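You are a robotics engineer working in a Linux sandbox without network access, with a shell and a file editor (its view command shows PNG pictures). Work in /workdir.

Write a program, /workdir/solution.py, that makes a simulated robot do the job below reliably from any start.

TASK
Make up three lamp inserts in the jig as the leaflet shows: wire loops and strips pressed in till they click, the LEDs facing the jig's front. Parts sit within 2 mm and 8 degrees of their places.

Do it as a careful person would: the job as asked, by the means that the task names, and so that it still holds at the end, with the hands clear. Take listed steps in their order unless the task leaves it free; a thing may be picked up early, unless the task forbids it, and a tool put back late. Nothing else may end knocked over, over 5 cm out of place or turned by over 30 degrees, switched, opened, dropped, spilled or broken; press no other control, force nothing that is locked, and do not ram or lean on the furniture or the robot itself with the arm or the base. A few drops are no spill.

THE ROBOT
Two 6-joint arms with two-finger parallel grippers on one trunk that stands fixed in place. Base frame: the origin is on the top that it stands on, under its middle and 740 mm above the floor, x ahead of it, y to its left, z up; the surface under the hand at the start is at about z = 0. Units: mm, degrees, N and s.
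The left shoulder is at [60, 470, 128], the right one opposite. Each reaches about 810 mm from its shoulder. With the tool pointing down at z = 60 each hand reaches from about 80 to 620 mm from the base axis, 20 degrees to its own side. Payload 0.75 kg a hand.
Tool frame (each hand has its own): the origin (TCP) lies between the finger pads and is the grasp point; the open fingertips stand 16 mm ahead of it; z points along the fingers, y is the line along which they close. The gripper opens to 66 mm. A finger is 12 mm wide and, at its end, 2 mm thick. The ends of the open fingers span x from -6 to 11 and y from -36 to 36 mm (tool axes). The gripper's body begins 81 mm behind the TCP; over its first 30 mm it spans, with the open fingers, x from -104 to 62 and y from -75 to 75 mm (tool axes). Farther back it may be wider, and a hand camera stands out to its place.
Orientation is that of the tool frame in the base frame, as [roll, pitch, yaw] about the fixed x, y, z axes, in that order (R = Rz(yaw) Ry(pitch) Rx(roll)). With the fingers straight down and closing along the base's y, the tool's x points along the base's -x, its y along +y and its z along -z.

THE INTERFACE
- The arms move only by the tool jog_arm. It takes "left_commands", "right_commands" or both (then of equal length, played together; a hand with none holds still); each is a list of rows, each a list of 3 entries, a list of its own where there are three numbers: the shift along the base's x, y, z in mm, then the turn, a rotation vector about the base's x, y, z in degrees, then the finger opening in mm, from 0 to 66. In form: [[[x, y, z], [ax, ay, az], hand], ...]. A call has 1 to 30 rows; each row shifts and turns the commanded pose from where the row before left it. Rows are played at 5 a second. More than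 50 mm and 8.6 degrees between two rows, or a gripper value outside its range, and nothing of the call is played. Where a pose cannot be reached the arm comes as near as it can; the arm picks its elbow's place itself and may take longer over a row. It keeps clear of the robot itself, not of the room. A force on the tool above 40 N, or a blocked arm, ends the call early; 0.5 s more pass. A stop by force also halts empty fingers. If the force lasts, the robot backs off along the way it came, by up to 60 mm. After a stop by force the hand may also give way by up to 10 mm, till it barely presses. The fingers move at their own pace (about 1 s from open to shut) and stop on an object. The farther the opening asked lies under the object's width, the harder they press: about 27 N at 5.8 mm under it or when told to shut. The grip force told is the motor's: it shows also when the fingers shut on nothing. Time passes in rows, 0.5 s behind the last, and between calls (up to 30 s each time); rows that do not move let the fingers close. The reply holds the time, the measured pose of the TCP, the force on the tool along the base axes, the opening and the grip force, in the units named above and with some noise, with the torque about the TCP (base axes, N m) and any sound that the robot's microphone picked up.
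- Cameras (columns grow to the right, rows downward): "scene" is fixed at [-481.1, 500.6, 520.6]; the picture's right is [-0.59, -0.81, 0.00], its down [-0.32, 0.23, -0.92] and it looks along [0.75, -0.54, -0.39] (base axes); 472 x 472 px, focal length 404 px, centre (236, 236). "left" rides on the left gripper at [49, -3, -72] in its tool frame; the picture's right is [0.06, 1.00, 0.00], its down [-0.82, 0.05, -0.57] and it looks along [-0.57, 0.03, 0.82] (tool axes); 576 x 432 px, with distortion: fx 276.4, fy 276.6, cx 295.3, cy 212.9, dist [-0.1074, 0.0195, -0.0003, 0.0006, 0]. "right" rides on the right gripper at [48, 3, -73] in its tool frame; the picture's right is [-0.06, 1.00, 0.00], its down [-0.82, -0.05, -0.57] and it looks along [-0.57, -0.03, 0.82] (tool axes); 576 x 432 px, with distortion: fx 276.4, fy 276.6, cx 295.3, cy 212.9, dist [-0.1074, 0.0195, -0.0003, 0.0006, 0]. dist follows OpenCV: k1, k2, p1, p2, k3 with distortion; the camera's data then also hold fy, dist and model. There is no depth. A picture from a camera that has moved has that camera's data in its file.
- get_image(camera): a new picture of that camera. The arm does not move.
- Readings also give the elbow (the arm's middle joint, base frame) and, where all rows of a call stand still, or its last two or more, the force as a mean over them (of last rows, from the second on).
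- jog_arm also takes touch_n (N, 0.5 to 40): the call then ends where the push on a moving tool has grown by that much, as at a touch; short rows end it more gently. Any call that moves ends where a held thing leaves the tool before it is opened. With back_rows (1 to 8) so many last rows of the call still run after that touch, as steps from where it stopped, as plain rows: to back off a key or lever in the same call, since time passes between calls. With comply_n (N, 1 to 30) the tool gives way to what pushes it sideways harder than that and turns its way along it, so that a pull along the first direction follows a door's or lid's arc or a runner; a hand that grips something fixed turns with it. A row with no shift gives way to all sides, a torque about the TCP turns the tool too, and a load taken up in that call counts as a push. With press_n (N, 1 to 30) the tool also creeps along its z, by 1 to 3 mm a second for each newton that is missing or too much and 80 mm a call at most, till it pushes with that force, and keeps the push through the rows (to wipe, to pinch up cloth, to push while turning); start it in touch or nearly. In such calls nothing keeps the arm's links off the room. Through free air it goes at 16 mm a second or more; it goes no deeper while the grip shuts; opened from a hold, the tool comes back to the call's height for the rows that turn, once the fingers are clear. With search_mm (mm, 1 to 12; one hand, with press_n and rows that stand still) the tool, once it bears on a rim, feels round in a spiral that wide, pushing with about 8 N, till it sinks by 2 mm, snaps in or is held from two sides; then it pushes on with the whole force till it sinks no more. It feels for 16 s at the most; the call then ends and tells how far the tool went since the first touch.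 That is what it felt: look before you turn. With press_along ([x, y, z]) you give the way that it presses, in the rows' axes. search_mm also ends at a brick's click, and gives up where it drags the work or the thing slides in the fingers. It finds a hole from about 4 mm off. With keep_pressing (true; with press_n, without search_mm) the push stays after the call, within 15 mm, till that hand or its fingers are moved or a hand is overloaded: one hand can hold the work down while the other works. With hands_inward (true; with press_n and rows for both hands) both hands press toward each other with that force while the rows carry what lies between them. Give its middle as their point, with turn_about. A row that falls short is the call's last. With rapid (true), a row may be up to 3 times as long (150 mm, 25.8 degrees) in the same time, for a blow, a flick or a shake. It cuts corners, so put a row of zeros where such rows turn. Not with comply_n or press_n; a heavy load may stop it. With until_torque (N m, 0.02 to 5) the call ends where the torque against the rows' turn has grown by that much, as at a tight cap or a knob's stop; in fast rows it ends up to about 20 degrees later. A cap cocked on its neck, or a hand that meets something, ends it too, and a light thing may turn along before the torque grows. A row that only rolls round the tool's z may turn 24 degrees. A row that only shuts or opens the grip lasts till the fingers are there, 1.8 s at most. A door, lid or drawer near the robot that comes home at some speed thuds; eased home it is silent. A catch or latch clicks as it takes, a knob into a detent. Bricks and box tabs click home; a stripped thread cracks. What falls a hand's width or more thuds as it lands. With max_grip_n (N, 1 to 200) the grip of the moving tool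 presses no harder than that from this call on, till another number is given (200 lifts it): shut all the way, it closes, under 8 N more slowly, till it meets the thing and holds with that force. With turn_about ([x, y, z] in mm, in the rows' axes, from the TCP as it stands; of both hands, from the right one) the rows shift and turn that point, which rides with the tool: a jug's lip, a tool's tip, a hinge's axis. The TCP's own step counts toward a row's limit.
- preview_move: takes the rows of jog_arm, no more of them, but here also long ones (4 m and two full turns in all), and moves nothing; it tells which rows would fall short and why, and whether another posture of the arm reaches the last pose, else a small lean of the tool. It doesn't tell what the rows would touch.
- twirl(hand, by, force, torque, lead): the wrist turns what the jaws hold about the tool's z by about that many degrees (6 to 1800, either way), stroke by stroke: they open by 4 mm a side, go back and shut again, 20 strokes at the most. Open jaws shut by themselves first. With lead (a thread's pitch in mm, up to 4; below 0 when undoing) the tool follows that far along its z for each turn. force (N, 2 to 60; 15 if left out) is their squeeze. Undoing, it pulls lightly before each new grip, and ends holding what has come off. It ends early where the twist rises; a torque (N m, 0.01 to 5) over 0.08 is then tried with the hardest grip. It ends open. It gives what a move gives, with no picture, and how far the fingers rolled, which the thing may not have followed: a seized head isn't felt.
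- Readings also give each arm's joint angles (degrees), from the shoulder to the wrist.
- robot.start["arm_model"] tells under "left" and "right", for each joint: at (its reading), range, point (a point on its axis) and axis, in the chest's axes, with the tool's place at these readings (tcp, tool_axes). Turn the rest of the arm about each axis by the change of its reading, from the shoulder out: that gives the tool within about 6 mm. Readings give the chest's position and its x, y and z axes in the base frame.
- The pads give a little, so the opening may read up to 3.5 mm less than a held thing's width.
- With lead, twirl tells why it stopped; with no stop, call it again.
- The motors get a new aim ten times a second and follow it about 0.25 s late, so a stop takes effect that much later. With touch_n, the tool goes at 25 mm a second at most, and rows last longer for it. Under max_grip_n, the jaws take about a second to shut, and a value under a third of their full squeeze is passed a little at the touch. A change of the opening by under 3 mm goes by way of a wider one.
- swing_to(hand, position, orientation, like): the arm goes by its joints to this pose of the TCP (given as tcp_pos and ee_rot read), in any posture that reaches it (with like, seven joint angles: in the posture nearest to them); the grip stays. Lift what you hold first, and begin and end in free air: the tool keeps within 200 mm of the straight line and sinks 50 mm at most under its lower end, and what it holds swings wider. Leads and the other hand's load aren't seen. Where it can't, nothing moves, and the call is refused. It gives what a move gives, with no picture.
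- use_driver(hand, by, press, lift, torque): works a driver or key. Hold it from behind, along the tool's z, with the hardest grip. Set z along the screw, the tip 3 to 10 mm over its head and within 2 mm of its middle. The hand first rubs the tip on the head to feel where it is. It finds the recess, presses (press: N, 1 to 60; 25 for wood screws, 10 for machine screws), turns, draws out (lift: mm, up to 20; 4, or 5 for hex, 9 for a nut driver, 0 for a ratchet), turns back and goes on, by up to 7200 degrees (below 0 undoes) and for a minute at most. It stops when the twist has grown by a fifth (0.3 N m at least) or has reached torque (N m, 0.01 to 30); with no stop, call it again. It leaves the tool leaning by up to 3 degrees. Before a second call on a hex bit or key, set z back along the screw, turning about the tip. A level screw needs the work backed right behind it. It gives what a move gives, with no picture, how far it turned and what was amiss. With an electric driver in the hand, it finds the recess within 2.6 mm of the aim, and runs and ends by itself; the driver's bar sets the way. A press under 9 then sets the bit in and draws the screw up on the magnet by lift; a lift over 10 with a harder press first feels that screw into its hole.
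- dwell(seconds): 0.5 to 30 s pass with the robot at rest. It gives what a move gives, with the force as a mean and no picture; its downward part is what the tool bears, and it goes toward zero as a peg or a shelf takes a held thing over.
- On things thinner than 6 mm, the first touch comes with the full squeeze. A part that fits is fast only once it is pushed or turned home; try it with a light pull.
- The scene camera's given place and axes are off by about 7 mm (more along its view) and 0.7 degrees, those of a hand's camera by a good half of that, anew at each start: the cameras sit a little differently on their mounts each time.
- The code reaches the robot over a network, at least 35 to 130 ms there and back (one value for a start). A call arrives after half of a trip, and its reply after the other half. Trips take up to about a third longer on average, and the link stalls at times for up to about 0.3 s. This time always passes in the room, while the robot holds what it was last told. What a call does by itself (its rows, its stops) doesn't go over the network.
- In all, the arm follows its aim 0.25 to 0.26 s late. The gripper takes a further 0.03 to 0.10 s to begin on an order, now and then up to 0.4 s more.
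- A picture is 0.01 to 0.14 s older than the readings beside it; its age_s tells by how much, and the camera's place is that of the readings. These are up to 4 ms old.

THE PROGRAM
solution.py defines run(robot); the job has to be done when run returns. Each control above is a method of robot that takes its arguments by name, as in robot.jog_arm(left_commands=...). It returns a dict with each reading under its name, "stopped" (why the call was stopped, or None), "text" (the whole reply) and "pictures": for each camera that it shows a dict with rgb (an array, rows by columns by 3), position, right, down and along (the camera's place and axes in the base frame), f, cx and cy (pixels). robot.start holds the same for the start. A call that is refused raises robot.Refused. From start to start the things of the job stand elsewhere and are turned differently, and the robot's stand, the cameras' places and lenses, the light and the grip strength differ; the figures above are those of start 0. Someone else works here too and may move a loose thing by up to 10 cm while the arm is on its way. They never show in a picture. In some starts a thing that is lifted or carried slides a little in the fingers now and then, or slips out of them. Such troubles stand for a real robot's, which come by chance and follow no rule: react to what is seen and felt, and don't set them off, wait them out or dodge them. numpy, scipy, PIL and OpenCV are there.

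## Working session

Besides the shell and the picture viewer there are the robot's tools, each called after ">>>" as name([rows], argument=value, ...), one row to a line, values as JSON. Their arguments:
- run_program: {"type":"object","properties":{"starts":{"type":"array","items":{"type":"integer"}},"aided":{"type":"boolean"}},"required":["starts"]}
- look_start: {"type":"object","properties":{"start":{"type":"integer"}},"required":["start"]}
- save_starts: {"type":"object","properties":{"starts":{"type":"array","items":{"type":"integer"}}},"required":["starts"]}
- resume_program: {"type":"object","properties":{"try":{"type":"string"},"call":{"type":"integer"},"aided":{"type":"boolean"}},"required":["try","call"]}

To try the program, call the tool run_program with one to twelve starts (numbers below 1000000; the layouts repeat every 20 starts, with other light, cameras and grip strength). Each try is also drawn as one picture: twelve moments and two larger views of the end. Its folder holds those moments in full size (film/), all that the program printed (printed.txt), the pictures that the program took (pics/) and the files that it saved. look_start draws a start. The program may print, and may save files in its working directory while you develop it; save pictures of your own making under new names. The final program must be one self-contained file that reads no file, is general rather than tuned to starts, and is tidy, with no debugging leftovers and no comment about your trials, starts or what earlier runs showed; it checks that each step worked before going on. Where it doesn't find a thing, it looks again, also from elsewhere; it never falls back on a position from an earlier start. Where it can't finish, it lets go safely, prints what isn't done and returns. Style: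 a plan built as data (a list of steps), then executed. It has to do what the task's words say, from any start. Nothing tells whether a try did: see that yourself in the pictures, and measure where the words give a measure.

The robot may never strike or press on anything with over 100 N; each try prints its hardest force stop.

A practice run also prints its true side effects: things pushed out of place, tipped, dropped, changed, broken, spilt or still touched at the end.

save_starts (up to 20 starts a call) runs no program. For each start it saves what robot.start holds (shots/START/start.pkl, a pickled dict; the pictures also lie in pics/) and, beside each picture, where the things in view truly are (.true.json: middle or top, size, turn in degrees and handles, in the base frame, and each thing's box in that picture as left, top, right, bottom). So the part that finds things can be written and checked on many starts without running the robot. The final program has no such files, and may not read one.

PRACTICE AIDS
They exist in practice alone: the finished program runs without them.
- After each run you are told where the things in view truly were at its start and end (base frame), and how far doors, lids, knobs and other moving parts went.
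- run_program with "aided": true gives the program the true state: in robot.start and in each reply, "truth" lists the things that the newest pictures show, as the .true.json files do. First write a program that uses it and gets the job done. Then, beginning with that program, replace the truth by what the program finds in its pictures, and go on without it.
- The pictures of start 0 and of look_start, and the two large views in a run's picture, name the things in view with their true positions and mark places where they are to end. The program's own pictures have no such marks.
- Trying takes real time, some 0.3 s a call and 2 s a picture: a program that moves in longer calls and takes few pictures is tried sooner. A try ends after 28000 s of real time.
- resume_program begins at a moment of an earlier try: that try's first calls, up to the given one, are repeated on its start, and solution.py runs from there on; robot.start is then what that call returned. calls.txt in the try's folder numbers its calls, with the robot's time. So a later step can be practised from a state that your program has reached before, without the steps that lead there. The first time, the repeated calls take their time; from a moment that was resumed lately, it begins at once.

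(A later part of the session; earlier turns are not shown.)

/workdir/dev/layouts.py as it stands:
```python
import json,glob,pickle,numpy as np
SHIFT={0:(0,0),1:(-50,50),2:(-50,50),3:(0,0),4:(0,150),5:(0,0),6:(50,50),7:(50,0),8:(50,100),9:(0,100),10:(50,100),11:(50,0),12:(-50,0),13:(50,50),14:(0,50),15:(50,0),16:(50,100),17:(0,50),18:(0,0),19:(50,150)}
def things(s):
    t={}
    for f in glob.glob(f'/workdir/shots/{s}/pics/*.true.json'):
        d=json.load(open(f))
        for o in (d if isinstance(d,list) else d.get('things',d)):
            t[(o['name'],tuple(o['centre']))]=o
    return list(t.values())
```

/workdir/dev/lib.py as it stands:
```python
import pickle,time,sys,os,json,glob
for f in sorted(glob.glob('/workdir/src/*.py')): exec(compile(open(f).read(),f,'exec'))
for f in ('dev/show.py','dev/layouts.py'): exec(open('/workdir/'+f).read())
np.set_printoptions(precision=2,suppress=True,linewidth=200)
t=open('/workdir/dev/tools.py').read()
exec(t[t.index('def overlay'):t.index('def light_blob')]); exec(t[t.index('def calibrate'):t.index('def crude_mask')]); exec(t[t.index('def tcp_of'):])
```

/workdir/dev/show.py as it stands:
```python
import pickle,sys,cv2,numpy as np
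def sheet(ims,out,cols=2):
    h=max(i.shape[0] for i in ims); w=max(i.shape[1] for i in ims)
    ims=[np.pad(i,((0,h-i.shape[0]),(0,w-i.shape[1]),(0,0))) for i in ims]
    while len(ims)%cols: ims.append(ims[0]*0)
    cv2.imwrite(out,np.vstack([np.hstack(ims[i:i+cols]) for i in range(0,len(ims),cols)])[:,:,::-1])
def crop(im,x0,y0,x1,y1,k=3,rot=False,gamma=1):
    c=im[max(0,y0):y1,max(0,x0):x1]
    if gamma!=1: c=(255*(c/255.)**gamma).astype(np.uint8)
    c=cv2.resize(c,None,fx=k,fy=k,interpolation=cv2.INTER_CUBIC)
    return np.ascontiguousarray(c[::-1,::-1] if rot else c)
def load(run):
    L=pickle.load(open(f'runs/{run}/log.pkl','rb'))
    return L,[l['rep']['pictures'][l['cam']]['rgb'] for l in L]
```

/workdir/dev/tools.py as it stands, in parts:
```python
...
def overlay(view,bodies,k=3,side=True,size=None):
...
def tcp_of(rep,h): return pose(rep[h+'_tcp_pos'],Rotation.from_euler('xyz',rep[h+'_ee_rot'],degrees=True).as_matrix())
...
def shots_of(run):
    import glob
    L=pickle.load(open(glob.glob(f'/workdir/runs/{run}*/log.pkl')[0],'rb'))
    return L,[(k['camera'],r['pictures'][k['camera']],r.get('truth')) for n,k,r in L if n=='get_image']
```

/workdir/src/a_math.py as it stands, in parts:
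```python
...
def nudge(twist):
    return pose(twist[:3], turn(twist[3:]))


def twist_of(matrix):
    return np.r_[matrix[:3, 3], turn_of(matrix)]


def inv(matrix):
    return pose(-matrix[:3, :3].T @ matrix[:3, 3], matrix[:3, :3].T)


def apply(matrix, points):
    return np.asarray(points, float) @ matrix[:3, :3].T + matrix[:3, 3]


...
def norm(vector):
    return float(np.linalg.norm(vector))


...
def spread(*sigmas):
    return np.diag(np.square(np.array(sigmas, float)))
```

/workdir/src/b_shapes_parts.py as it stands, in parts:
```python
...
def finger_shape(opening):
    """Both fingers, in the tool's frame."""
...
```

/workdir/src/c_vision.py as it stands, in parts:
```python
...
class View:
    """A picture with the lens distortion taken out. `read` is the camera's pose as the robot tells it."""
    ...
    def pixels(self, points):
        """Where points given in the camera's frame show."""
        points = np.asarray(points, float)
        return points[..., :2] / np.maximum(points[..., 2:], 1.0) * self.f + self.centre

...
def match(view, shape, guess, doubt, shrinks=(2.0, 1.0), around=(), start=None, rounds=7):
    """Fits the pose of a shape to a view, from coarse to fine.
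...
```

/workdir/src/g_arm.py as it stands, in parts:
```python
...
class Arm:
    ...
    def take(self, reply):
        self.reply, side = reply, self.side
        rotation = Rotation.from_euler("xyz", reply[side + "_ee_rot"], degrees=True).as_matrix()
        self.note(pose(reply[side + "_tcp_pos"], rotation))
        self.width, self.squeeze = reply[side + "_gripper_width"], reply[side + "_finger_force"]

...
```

View /workdir/view/a.png

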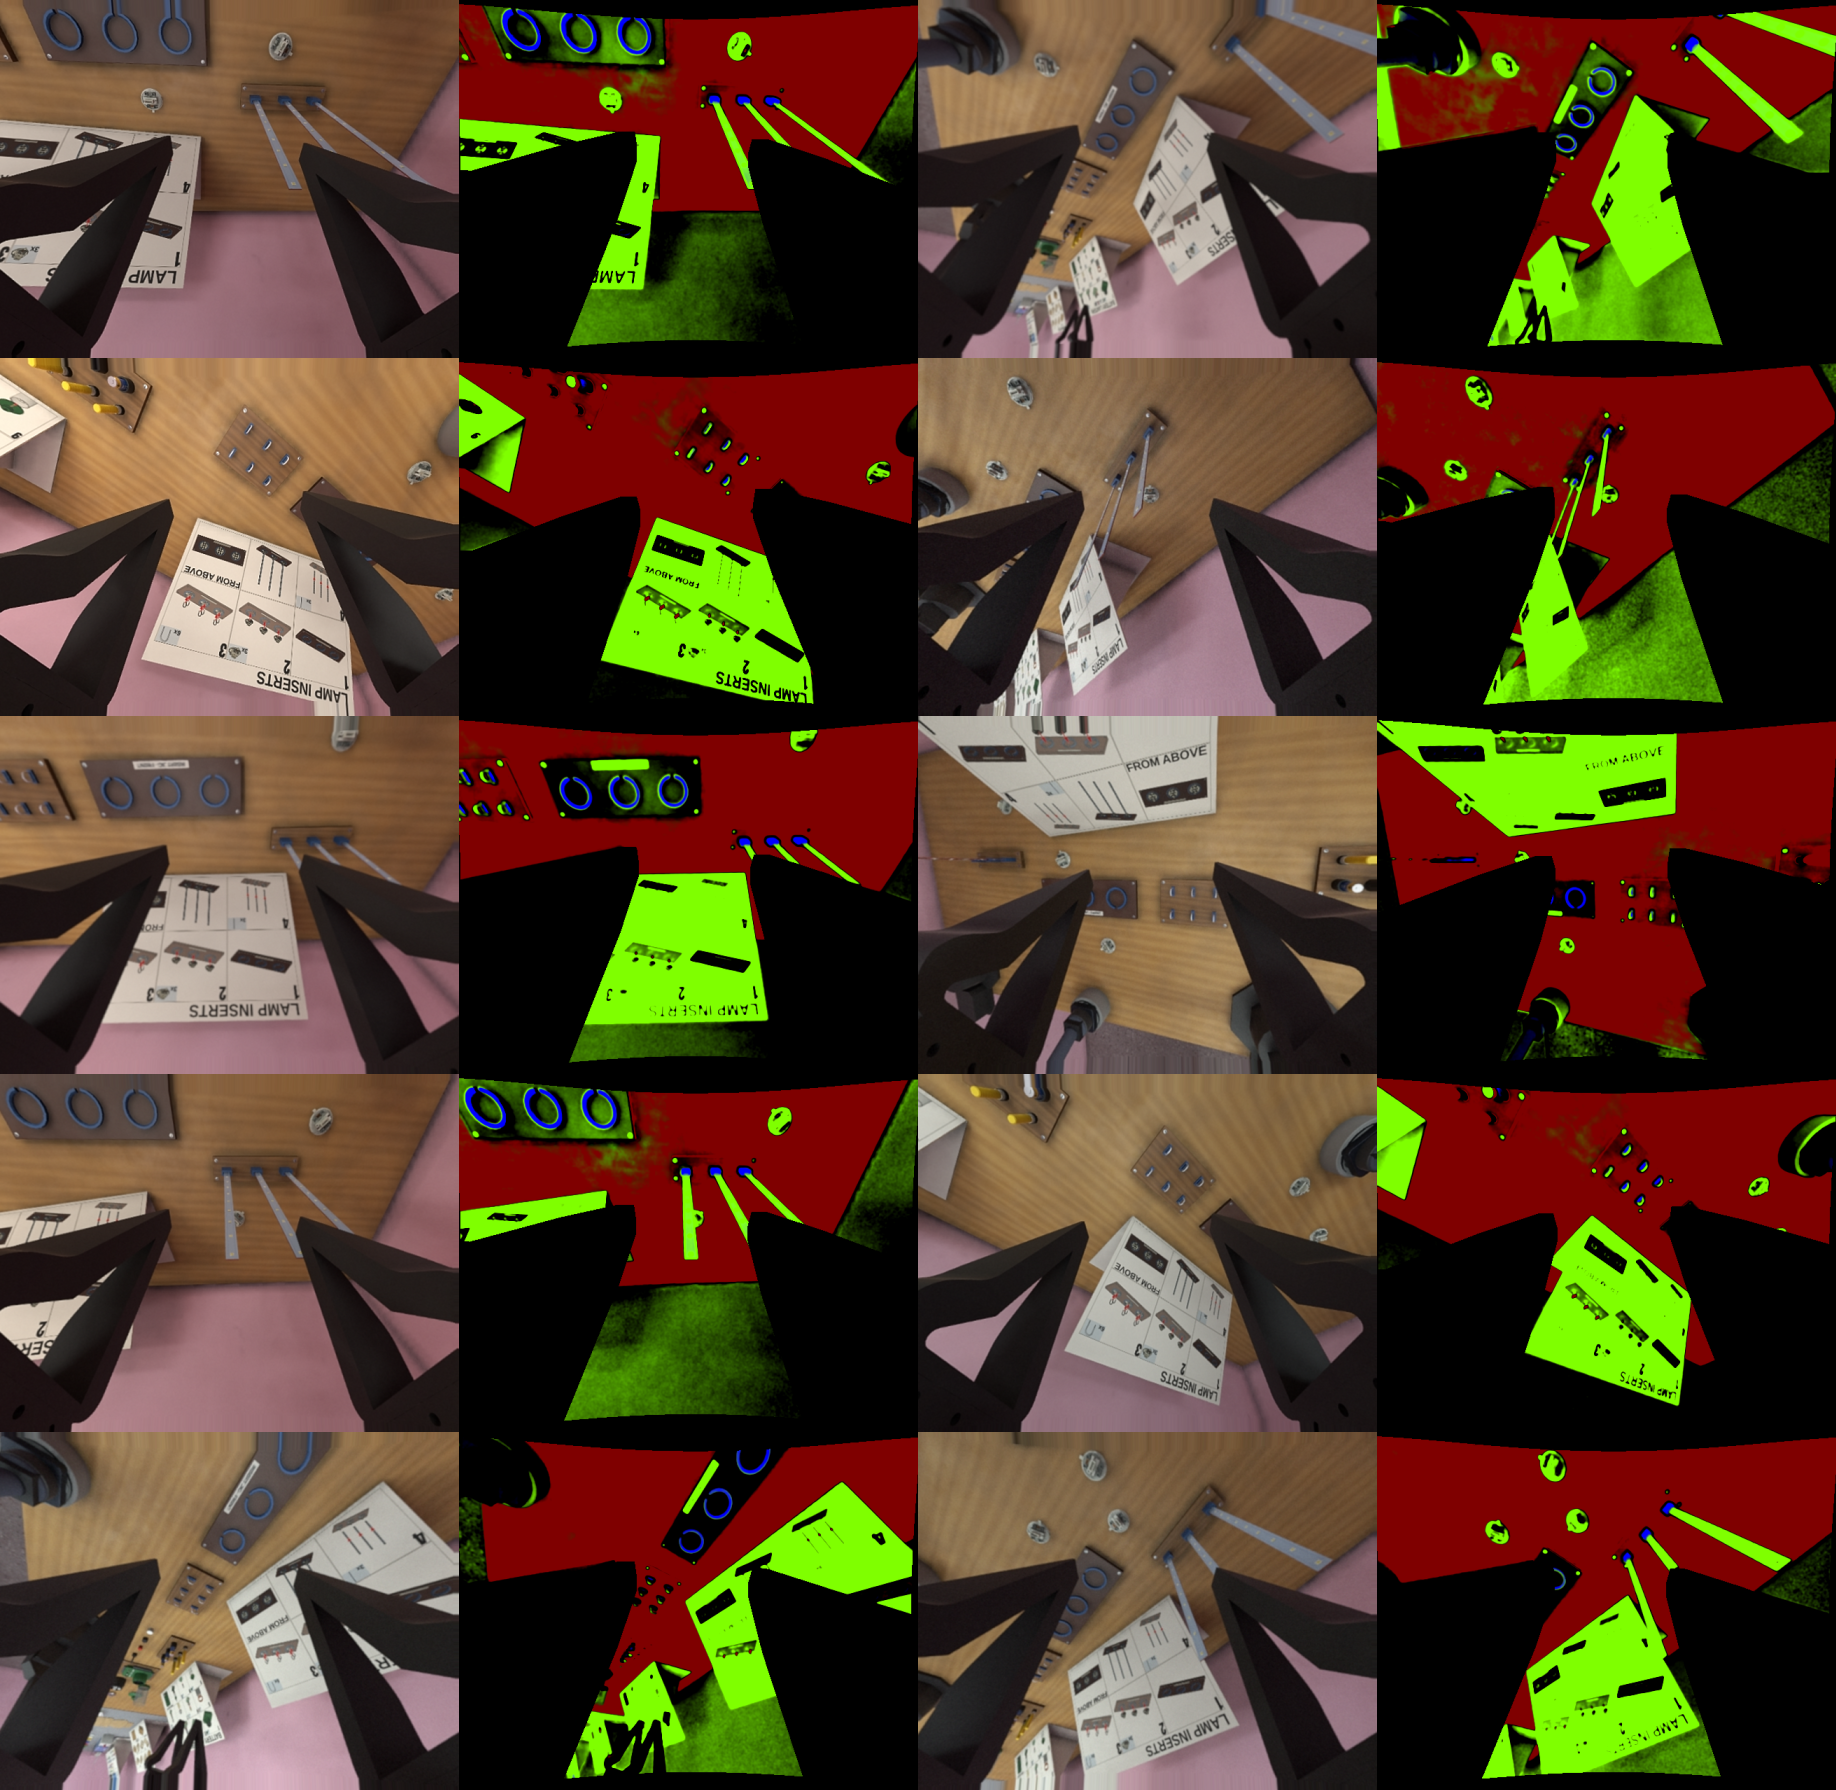

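```bash
cd /workdir; cat > /tmp/a.py <<'E'
exec(open('dev/lib.py').read())
ims=[]
for run in ('007','008_start0','008_start2','008_start9','008_start11','008_start12','008_start14','008_start19'):
    L,S=shots_of(run)
    for hh in('left','right'):
      res=[]
      for h,shot,_ in S:
        if h!=hh: continue
        v=View(shot); M=inv(tcp_of(L[0][2],h))@View(L[0][2]['pictures'][h]).read
        f=finger_shape(66); v.usable[400:]=False
        m=match(v,f,inv(M),spread(4,4,4,1,1,1),(8,4,2)); res.append(np.r_[twist_of(M@m.at),m.score])
        if run=='008_start11' and len(res)==2 or run=='007' and len(res)==2: ims.append(overlay(v,[(f,m.at)],1.5,False))
      print(run,hh,np.mean(res,0),np.std(res,0))
sheet(ims,'view/a.png',2)
E
OMP_NUM_THREADS=1 python /tmp/a.py
```

```text
007 left [ 1.92  1.14 -1.69 -0.12  0.04 -0.21  0.23] [0.06 0.42 0.06 0.8  0.06 0.6  0.05]
007 right [ 4.07  1.26 -0.51 -0.65  0.42  0.13  0.17] [1.57 0.71 0.46 0.5  0.36 0.94 0.11]
008_start0 left [-0.57 -0.79  0.56  0.21 -0.25  0.01  0.05] [0.56 0.27 0.34 0.14 0.12 0.14 0.02]
008_start0 right [ 2.51 -0.53 -1.36 -0.54  0.04 -0.41  0.23] [0.18 0.3  0.49 0.53 0.02 0.33 0.04]
008_start2 left [ 1.29 -2.85 -1.14 -0.27  0.01 -0.41  0.26] [0.1  0.18 0.34 0.39 0.15 0.23 0.06]
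008_start2 right [ 2.82 -1.59  1.89 -0.15  0.31  0.18  0.23] [0.06 0.13 0.09 0.45 0.09 0.19 0.05]
008_start9 left [ 4.67 -1.03 -2.51 -0.3   0.5   0.34  0.26] [0.43 0.98 1.37 1.15 0.06 0.89 0.04]
008_start9 right [ 1.36  1.34  0.43  0.13 -0.27  0.2   0.28] [0.04 0.08 0.17 0.42 0.03 0.23 0.05]
008_start11 left [ 2.32 -2.55  1.22  0.12  0.28 -0.01  0.24] [0.45 0.15 0.37 0.67 0.23 0.38 0.07]
008_start11 right [-1.96 -0.12 -0.55  0.22 -0.85  0.09  0.13] [1.47 1.12 0.98 0.43 0.48 0.13 0.1 ]
008_start12 left [ 1.14  0.3  -1.1  -0.26 -0.3  -0.23  0.23] [0.37 0.23 1.03 0.34 0.15 0.26 0.07]
008_start12 right [-0.99  1.27  0.48 -0.01 -0.64 -0.24  0.27] [0.11 0.25 0.26 0.37 0.07 0.24 0.05]
008_start14 left [ 1.84 -0.44 -0.05  0.48 -0.06 -0.05  0.08] [2.19 1.46 1.49 0.41 0.18 0.1  0.09]
008_start14 right [-0.8  -2.54 -0.08  0.23 -0.41 -0.24  0.25] [0.1  0.08 0.26 0.3  0.15 0.15 0.07]
008_start19 left [ 2.25 -0.46  1.21  1.17  0.41 -0.33  0.15] [1.23 0.51 0.51 0.33 0.28 1.2  0.1 ]
008_start19 right [-0.51  2.07 -1.37 -0.2  -0.15 -0.28  0.26] [0.11 0.23 0.28 0.3  0.05 0.27 0.04]
```

View /workdir/view/a.png

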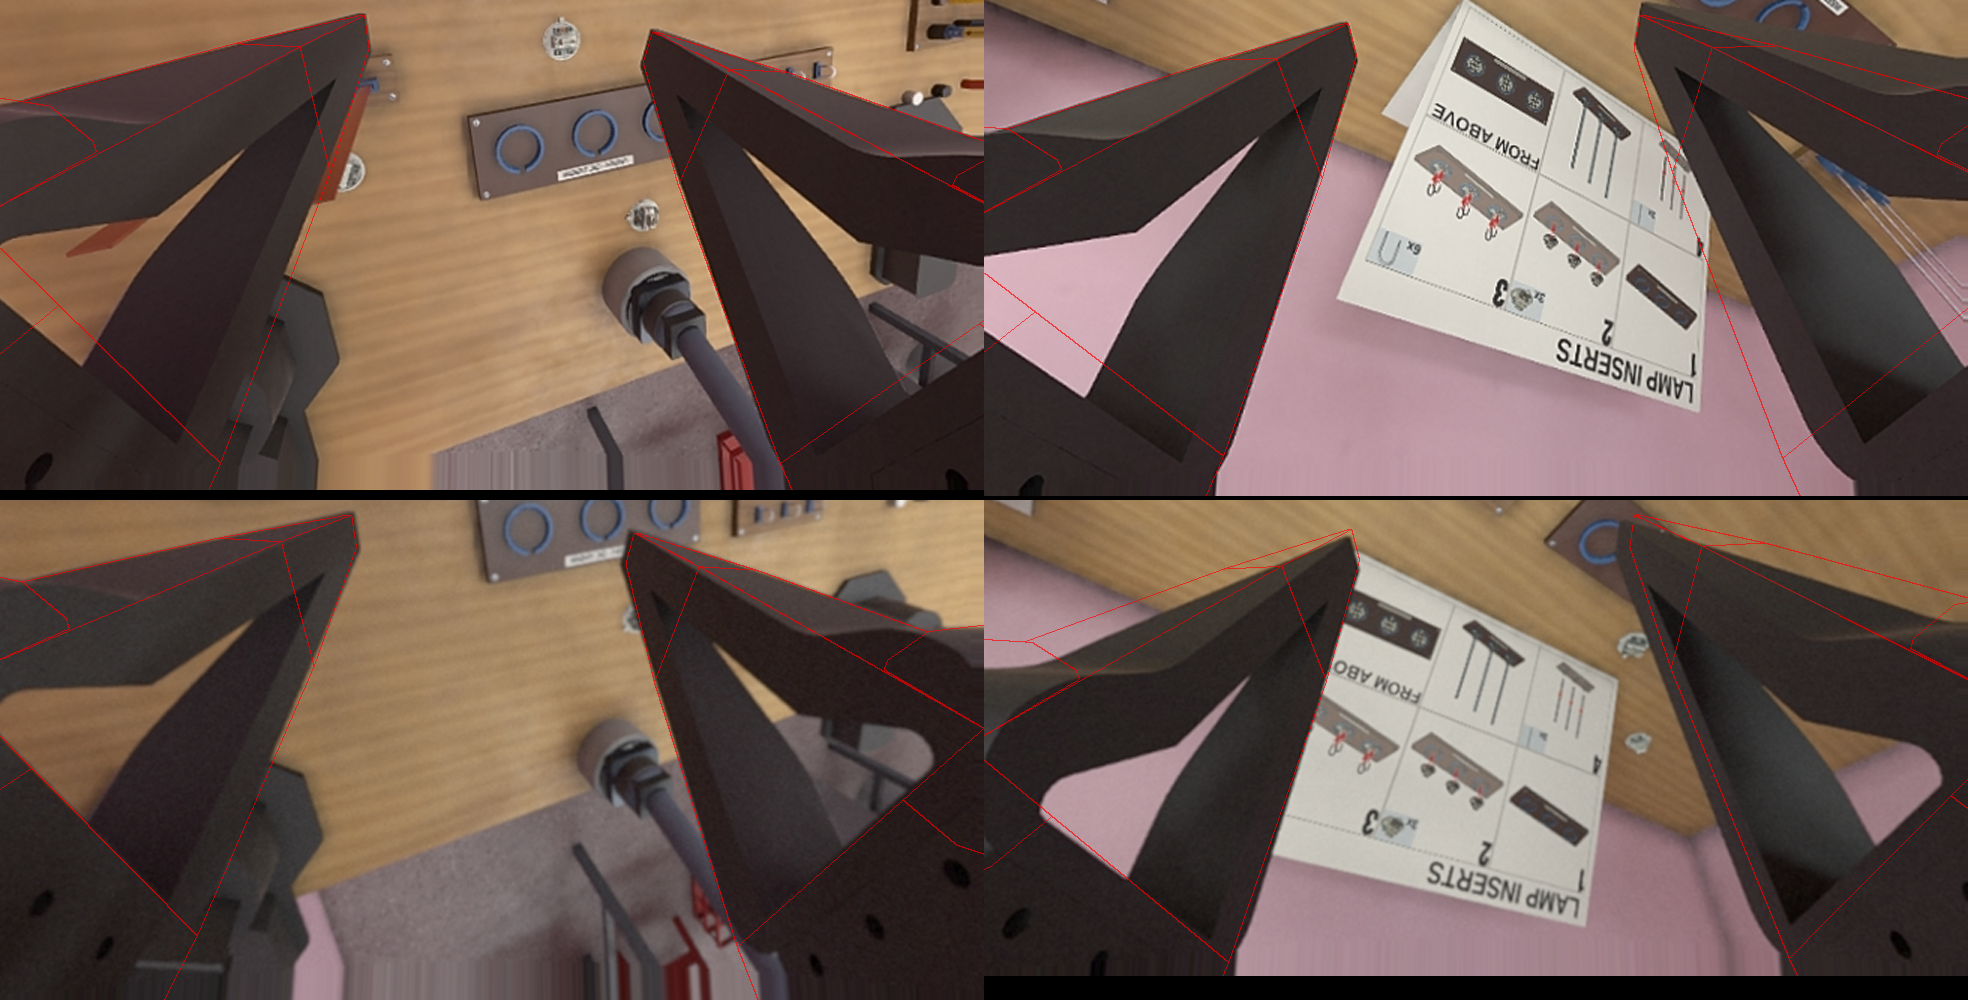

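```bash
cd /workdir; cat > /tmp/fing.py <<'E'
exec(open('dev/lib.py').read())
from scipy.optimize import least_squares
# outline: outer root, outer tip, inner tip (near), inner tip (far), inner root
OUT=np.array([(17.5,14,-25),(8,.8,16),(8,0,16),(-.3,0,16),(-16,2.5,-40.)])
def edge_points(O,opening):
    P=[];T=[]
    for sg in(1,-1):
        c=(O+Y*opening/2)*[1,sg,1]
        for a,b,n in((0,1,24),(2,3,5),(3,4,24)):
            s=np.linspace(.12,.88,n)[:,None] if n<10 else np.linspace(.04,.96,n)[:,None]
            P.append(c[a]+(c[b]-c[a])*s); T.append(np.tile((c[b]-c[a])*sg/norm(c[b]-c[a]),(n,1)))
    return np.concatenate(P),np.concatenate(T)
def project(v,at,P,T):
    p=v.pixels(apply(at,P)); t=v.pixels(apply(at,P+T*.1))-p; t/=np.linalg.norm(t,axis=1,keepdims=True)
    return p,t[:,::-1]*[-1,1]
def find(im,p,n,reach):
    s=np.arange(-reach-4,reach+4.01,.25); g=(p[:,None]+n[:,None]*s[:,None]).astype(np.float32)
    prof=cv2.remap(im,g[...,0],g[...,1],cv2.INTER_LINEAR,borderMode=cv2.BORDER_REPLICATE)
    d=cv2.GaussianBlur(np.gradient(prof,axis=1),(0,0),4,sigmaY=.01)[:,16:-16]*4
    k=d.argmax(1); return s[16:-16][k],d.max(1)
def fit(v,im,at0,O,opening):
    P,T=edge_points(O,opening); x=np.zeros(6)
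    for reach in(30,14,6,3):
        p,n=project(v,at0@nudge(x),P,T); s,d=find(im,p,n,reach); tgt=p+n*s[:,None]; w=np.clip(d/.02,0,1)
        f=lambda x:np.r_[((project(v,at0@nudge(x),P,T)[0]-tgt)*n).sum(1)*w/(reach/6),x/[3,3,3,.6,.6,.6]]
        r=least_squares(f,x,loss='cauchy'); x=r.x
    return at0@nudge(x),tgt,w,r
D=[]
for run in ('007','008_start0','008_start2','008_start9','008_start11','008_start12','008_start14','008_start19'):
    L,S=shots_of(run)
    for hh in('left','right'):
        V=[View(s) for h,s,_ in S if h==hh][:3]; M=inv(tcp_of(L[0][2],hh))@View(L[0][2]['pictures'][hh]).read
        D.append(dict(g=len(D),v=V[0],im=np.max([v.image.mean(2)**2 for v in V],0),M=M,op=66,name=run+hh))
L=pickle.load(open('runs/006_start4/log.pkl','rb')); st=pickle.load(open('shots/4/start.pkl','rb'))
for l in L:
    if l['tag']=='fing' and l['last'][l['cam']+'_gripper_width']>5:
        h=l['cam']; v=View(l['rep']['pictures'][h]); D.append(dict(g=16+(h=='right'),v=v,im=v.image.mean(2)**2,M=inv(tcp_of(st,h))@View(st['pictures'][h]).read,op=l['last'][h+'_gripper_width'],name='006'+h))
O=OUT.copy()
free=[(0,0),(0,1),(1,0),(1,1),(3,0),(3,1),(4,0),(4,1)]
def mk(p):
    O=OUT.copy()
    for k,a in zip(free,p): O[k]+=a
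    O[2,0]=O[1,0]; O[2,1]=O[3,1]; return O
x=np.zeros(8+18*6)
for it in range(3):
    for d in D:
        at,d['tgt'],d['w'],r=fit(d['v'],d['im'],inv(d['M']),O,d['op']); d['x']=twist_of(d['M']@at)
    def f(x):
        O=mk(x[:8]); R=[]
        for d in D:
            p,n=project(d['v'],inv(d['M'])@nudge(x[8+6*d['g']:14+6*d['g']]),*edge_points(O,d['op'])); R.append(((p-d['tgt'])*n).sum(1)*d['w']/.5)
        return np.r_[np.concatenate(R),x[:8]/3,(x[8:].reshape(-1,6)/[2,2,2,.4,.4,.4]).ravel()]
    if it==0:
        for d in D: x[8+6*d['g']:14+6*d['g']]=d['x']
    r=least_squares(f,x,loss='soft_l1',max_nfev=8); x=r.x; O=mk(x[:8]); print(O,np.median(abs(r.fun))*.5)
print(x[8:].reshape(-1,6),x[8:].reshape(-1,6).std(0))
for d in D[16:]: print(d['name'],d['op'],d['x'])
print(np.median(r.fun[:16*106].reshape(32,53),0)*.5)
print('mount4',twist_of(inv(pickle.load(open('dev/mount4.pkl','rb')))@D[16]['M']))
print(np.sqrt(np.diag(np.linalg.inv((lambda J:J.T@J)(fit(D[0]['v'],D[0]['im'],inv(D[0]['M']),O,66)[3].jac)))))
E
OMP_NUM_THREADS=1 python /tmp/fing.py
```

```text
[[ 17.08  16.35 -25.  ]
 [  7.89   2.37  16.  ]
 [  7.89   0.46  16.  ]
 [ -2.1    0.46  16.  ]
 [-18.59   4.12 -40.  ]] 0.14490630505811097
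[[ 16.75  19.91 -25.  ]
 [  8.58   1.95  16.  ]
 [  8.58  -0.08  16.  ]
 [ -1.3   -0.08  16.  ]
 [-21.45   5.51 -40.  ]] 0.07881749040303054
[[ 16.74  20.05 -25.  ]
 [  8.57   2.05  16.  ]
 [  8.57  -0.09  16.  ]
 [ -1.28  -0.09  16.  ]
 [-21.65   5.61 -40.  ]] 0.052195079320205215
[[-0.01  1.31 -0.54  0.14  0.13 -0.12]
 [ 4.18  2.37 -0.48  0.13 -0.12 -0.46]
 [ 4.06 -4.75  2.62  0.59  0.16 -0.06]
 [ 0.46 -0.47  0.38 -0.23 -0.01 -0.16]
 [-0.86 -2.65  0.94  0.18  0.07 -0.05]
 [ 0.27 -1.88  5.86 -0.34  0.13  0.12]
 [ 3.19 -0.71 -2.21  0.14  0.34  0.62]
 [-1.16  1.39  3.42 -0.06 -0.18  0.15]
 [ 0.15 -2.58  4.07  0.13  0.08  0.32]
 [-6.74 -0.2   1.99  0.12 -0.03 -0.15]
 [-0.91  0.54  0.76  0.34 -0.17  0.08]
 [-3.52  1.13  3.41 -0.14 -0.41 -0.29]
 [ 4.18 -3.03 -0.75  0.   -0.48  0.16]
 [-3.23 -2.79  2.6   0.06  0.05 -0.22]
 [ 4.2  -3.05 -3.95  0.74  0.08  0.44]
 [-2.6   2.05  0.28 -0.09  0.07 -0.25]
 [-0.13  4.04 -0.38  0.13 -0.03  0.5 ]
 [-3.43 -2.17 -0.59  0.11  0.34 -0.26]] [3.06 2.3  2.34 0.25 0.21 0.29]
006left 65.9 [-0.08  4.03 -0.32  0.13  0.02  0.48]
006left 50.0 [-0.18  4.07 -0.18  0.13 -0.07  0.54]
006left 36.0 [-0.15  4.05 -0.25  0.18 -0.04  0.58]
006left 23.9 [ 0.08  4.02 -0.88  0.19 -0.12  0.63]
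006left 16.0 [-0.01  4.02 -0.65  0.15 -0.1   0.61]
006left 8.0 [ 0.31  3.94 -1.48  0.12 -0.11  0.52]
006right 65.9 [-3.4  -2.2  -0.52  0.07  0.37 -0.29]
006right 36.0 [-3.45 -2.2  -0.44  0.02  0.29 -0.41]
006right 16.0 [-3.31 -2.2  -0.86 -0.1   0.22 -0.77]
[ 0.01  0.01  0.    0.01  0.01  0.01  0.01  0.01 -0.    0.    0.    0.    0.   -0.    0.    0.    0.    0.    0.   -0.   -0.   -0.   -0.   -0.    0.02 -0.02 -0.01 -0.01 -0.02  0.01  0.01  0.   -0.
  0.01  0.   -0.01 -0.   -0.   -0.   -0.    0.    0.   -0.    0.    0.    0.    0.    0.    0.   -0.01  0.    0.    0.  ]
mount4 [ 4.43  0.02  0.01  0.   -0.55  0.92]
[0.04 0.04 0.09 0.1  0.09 0.07]
```

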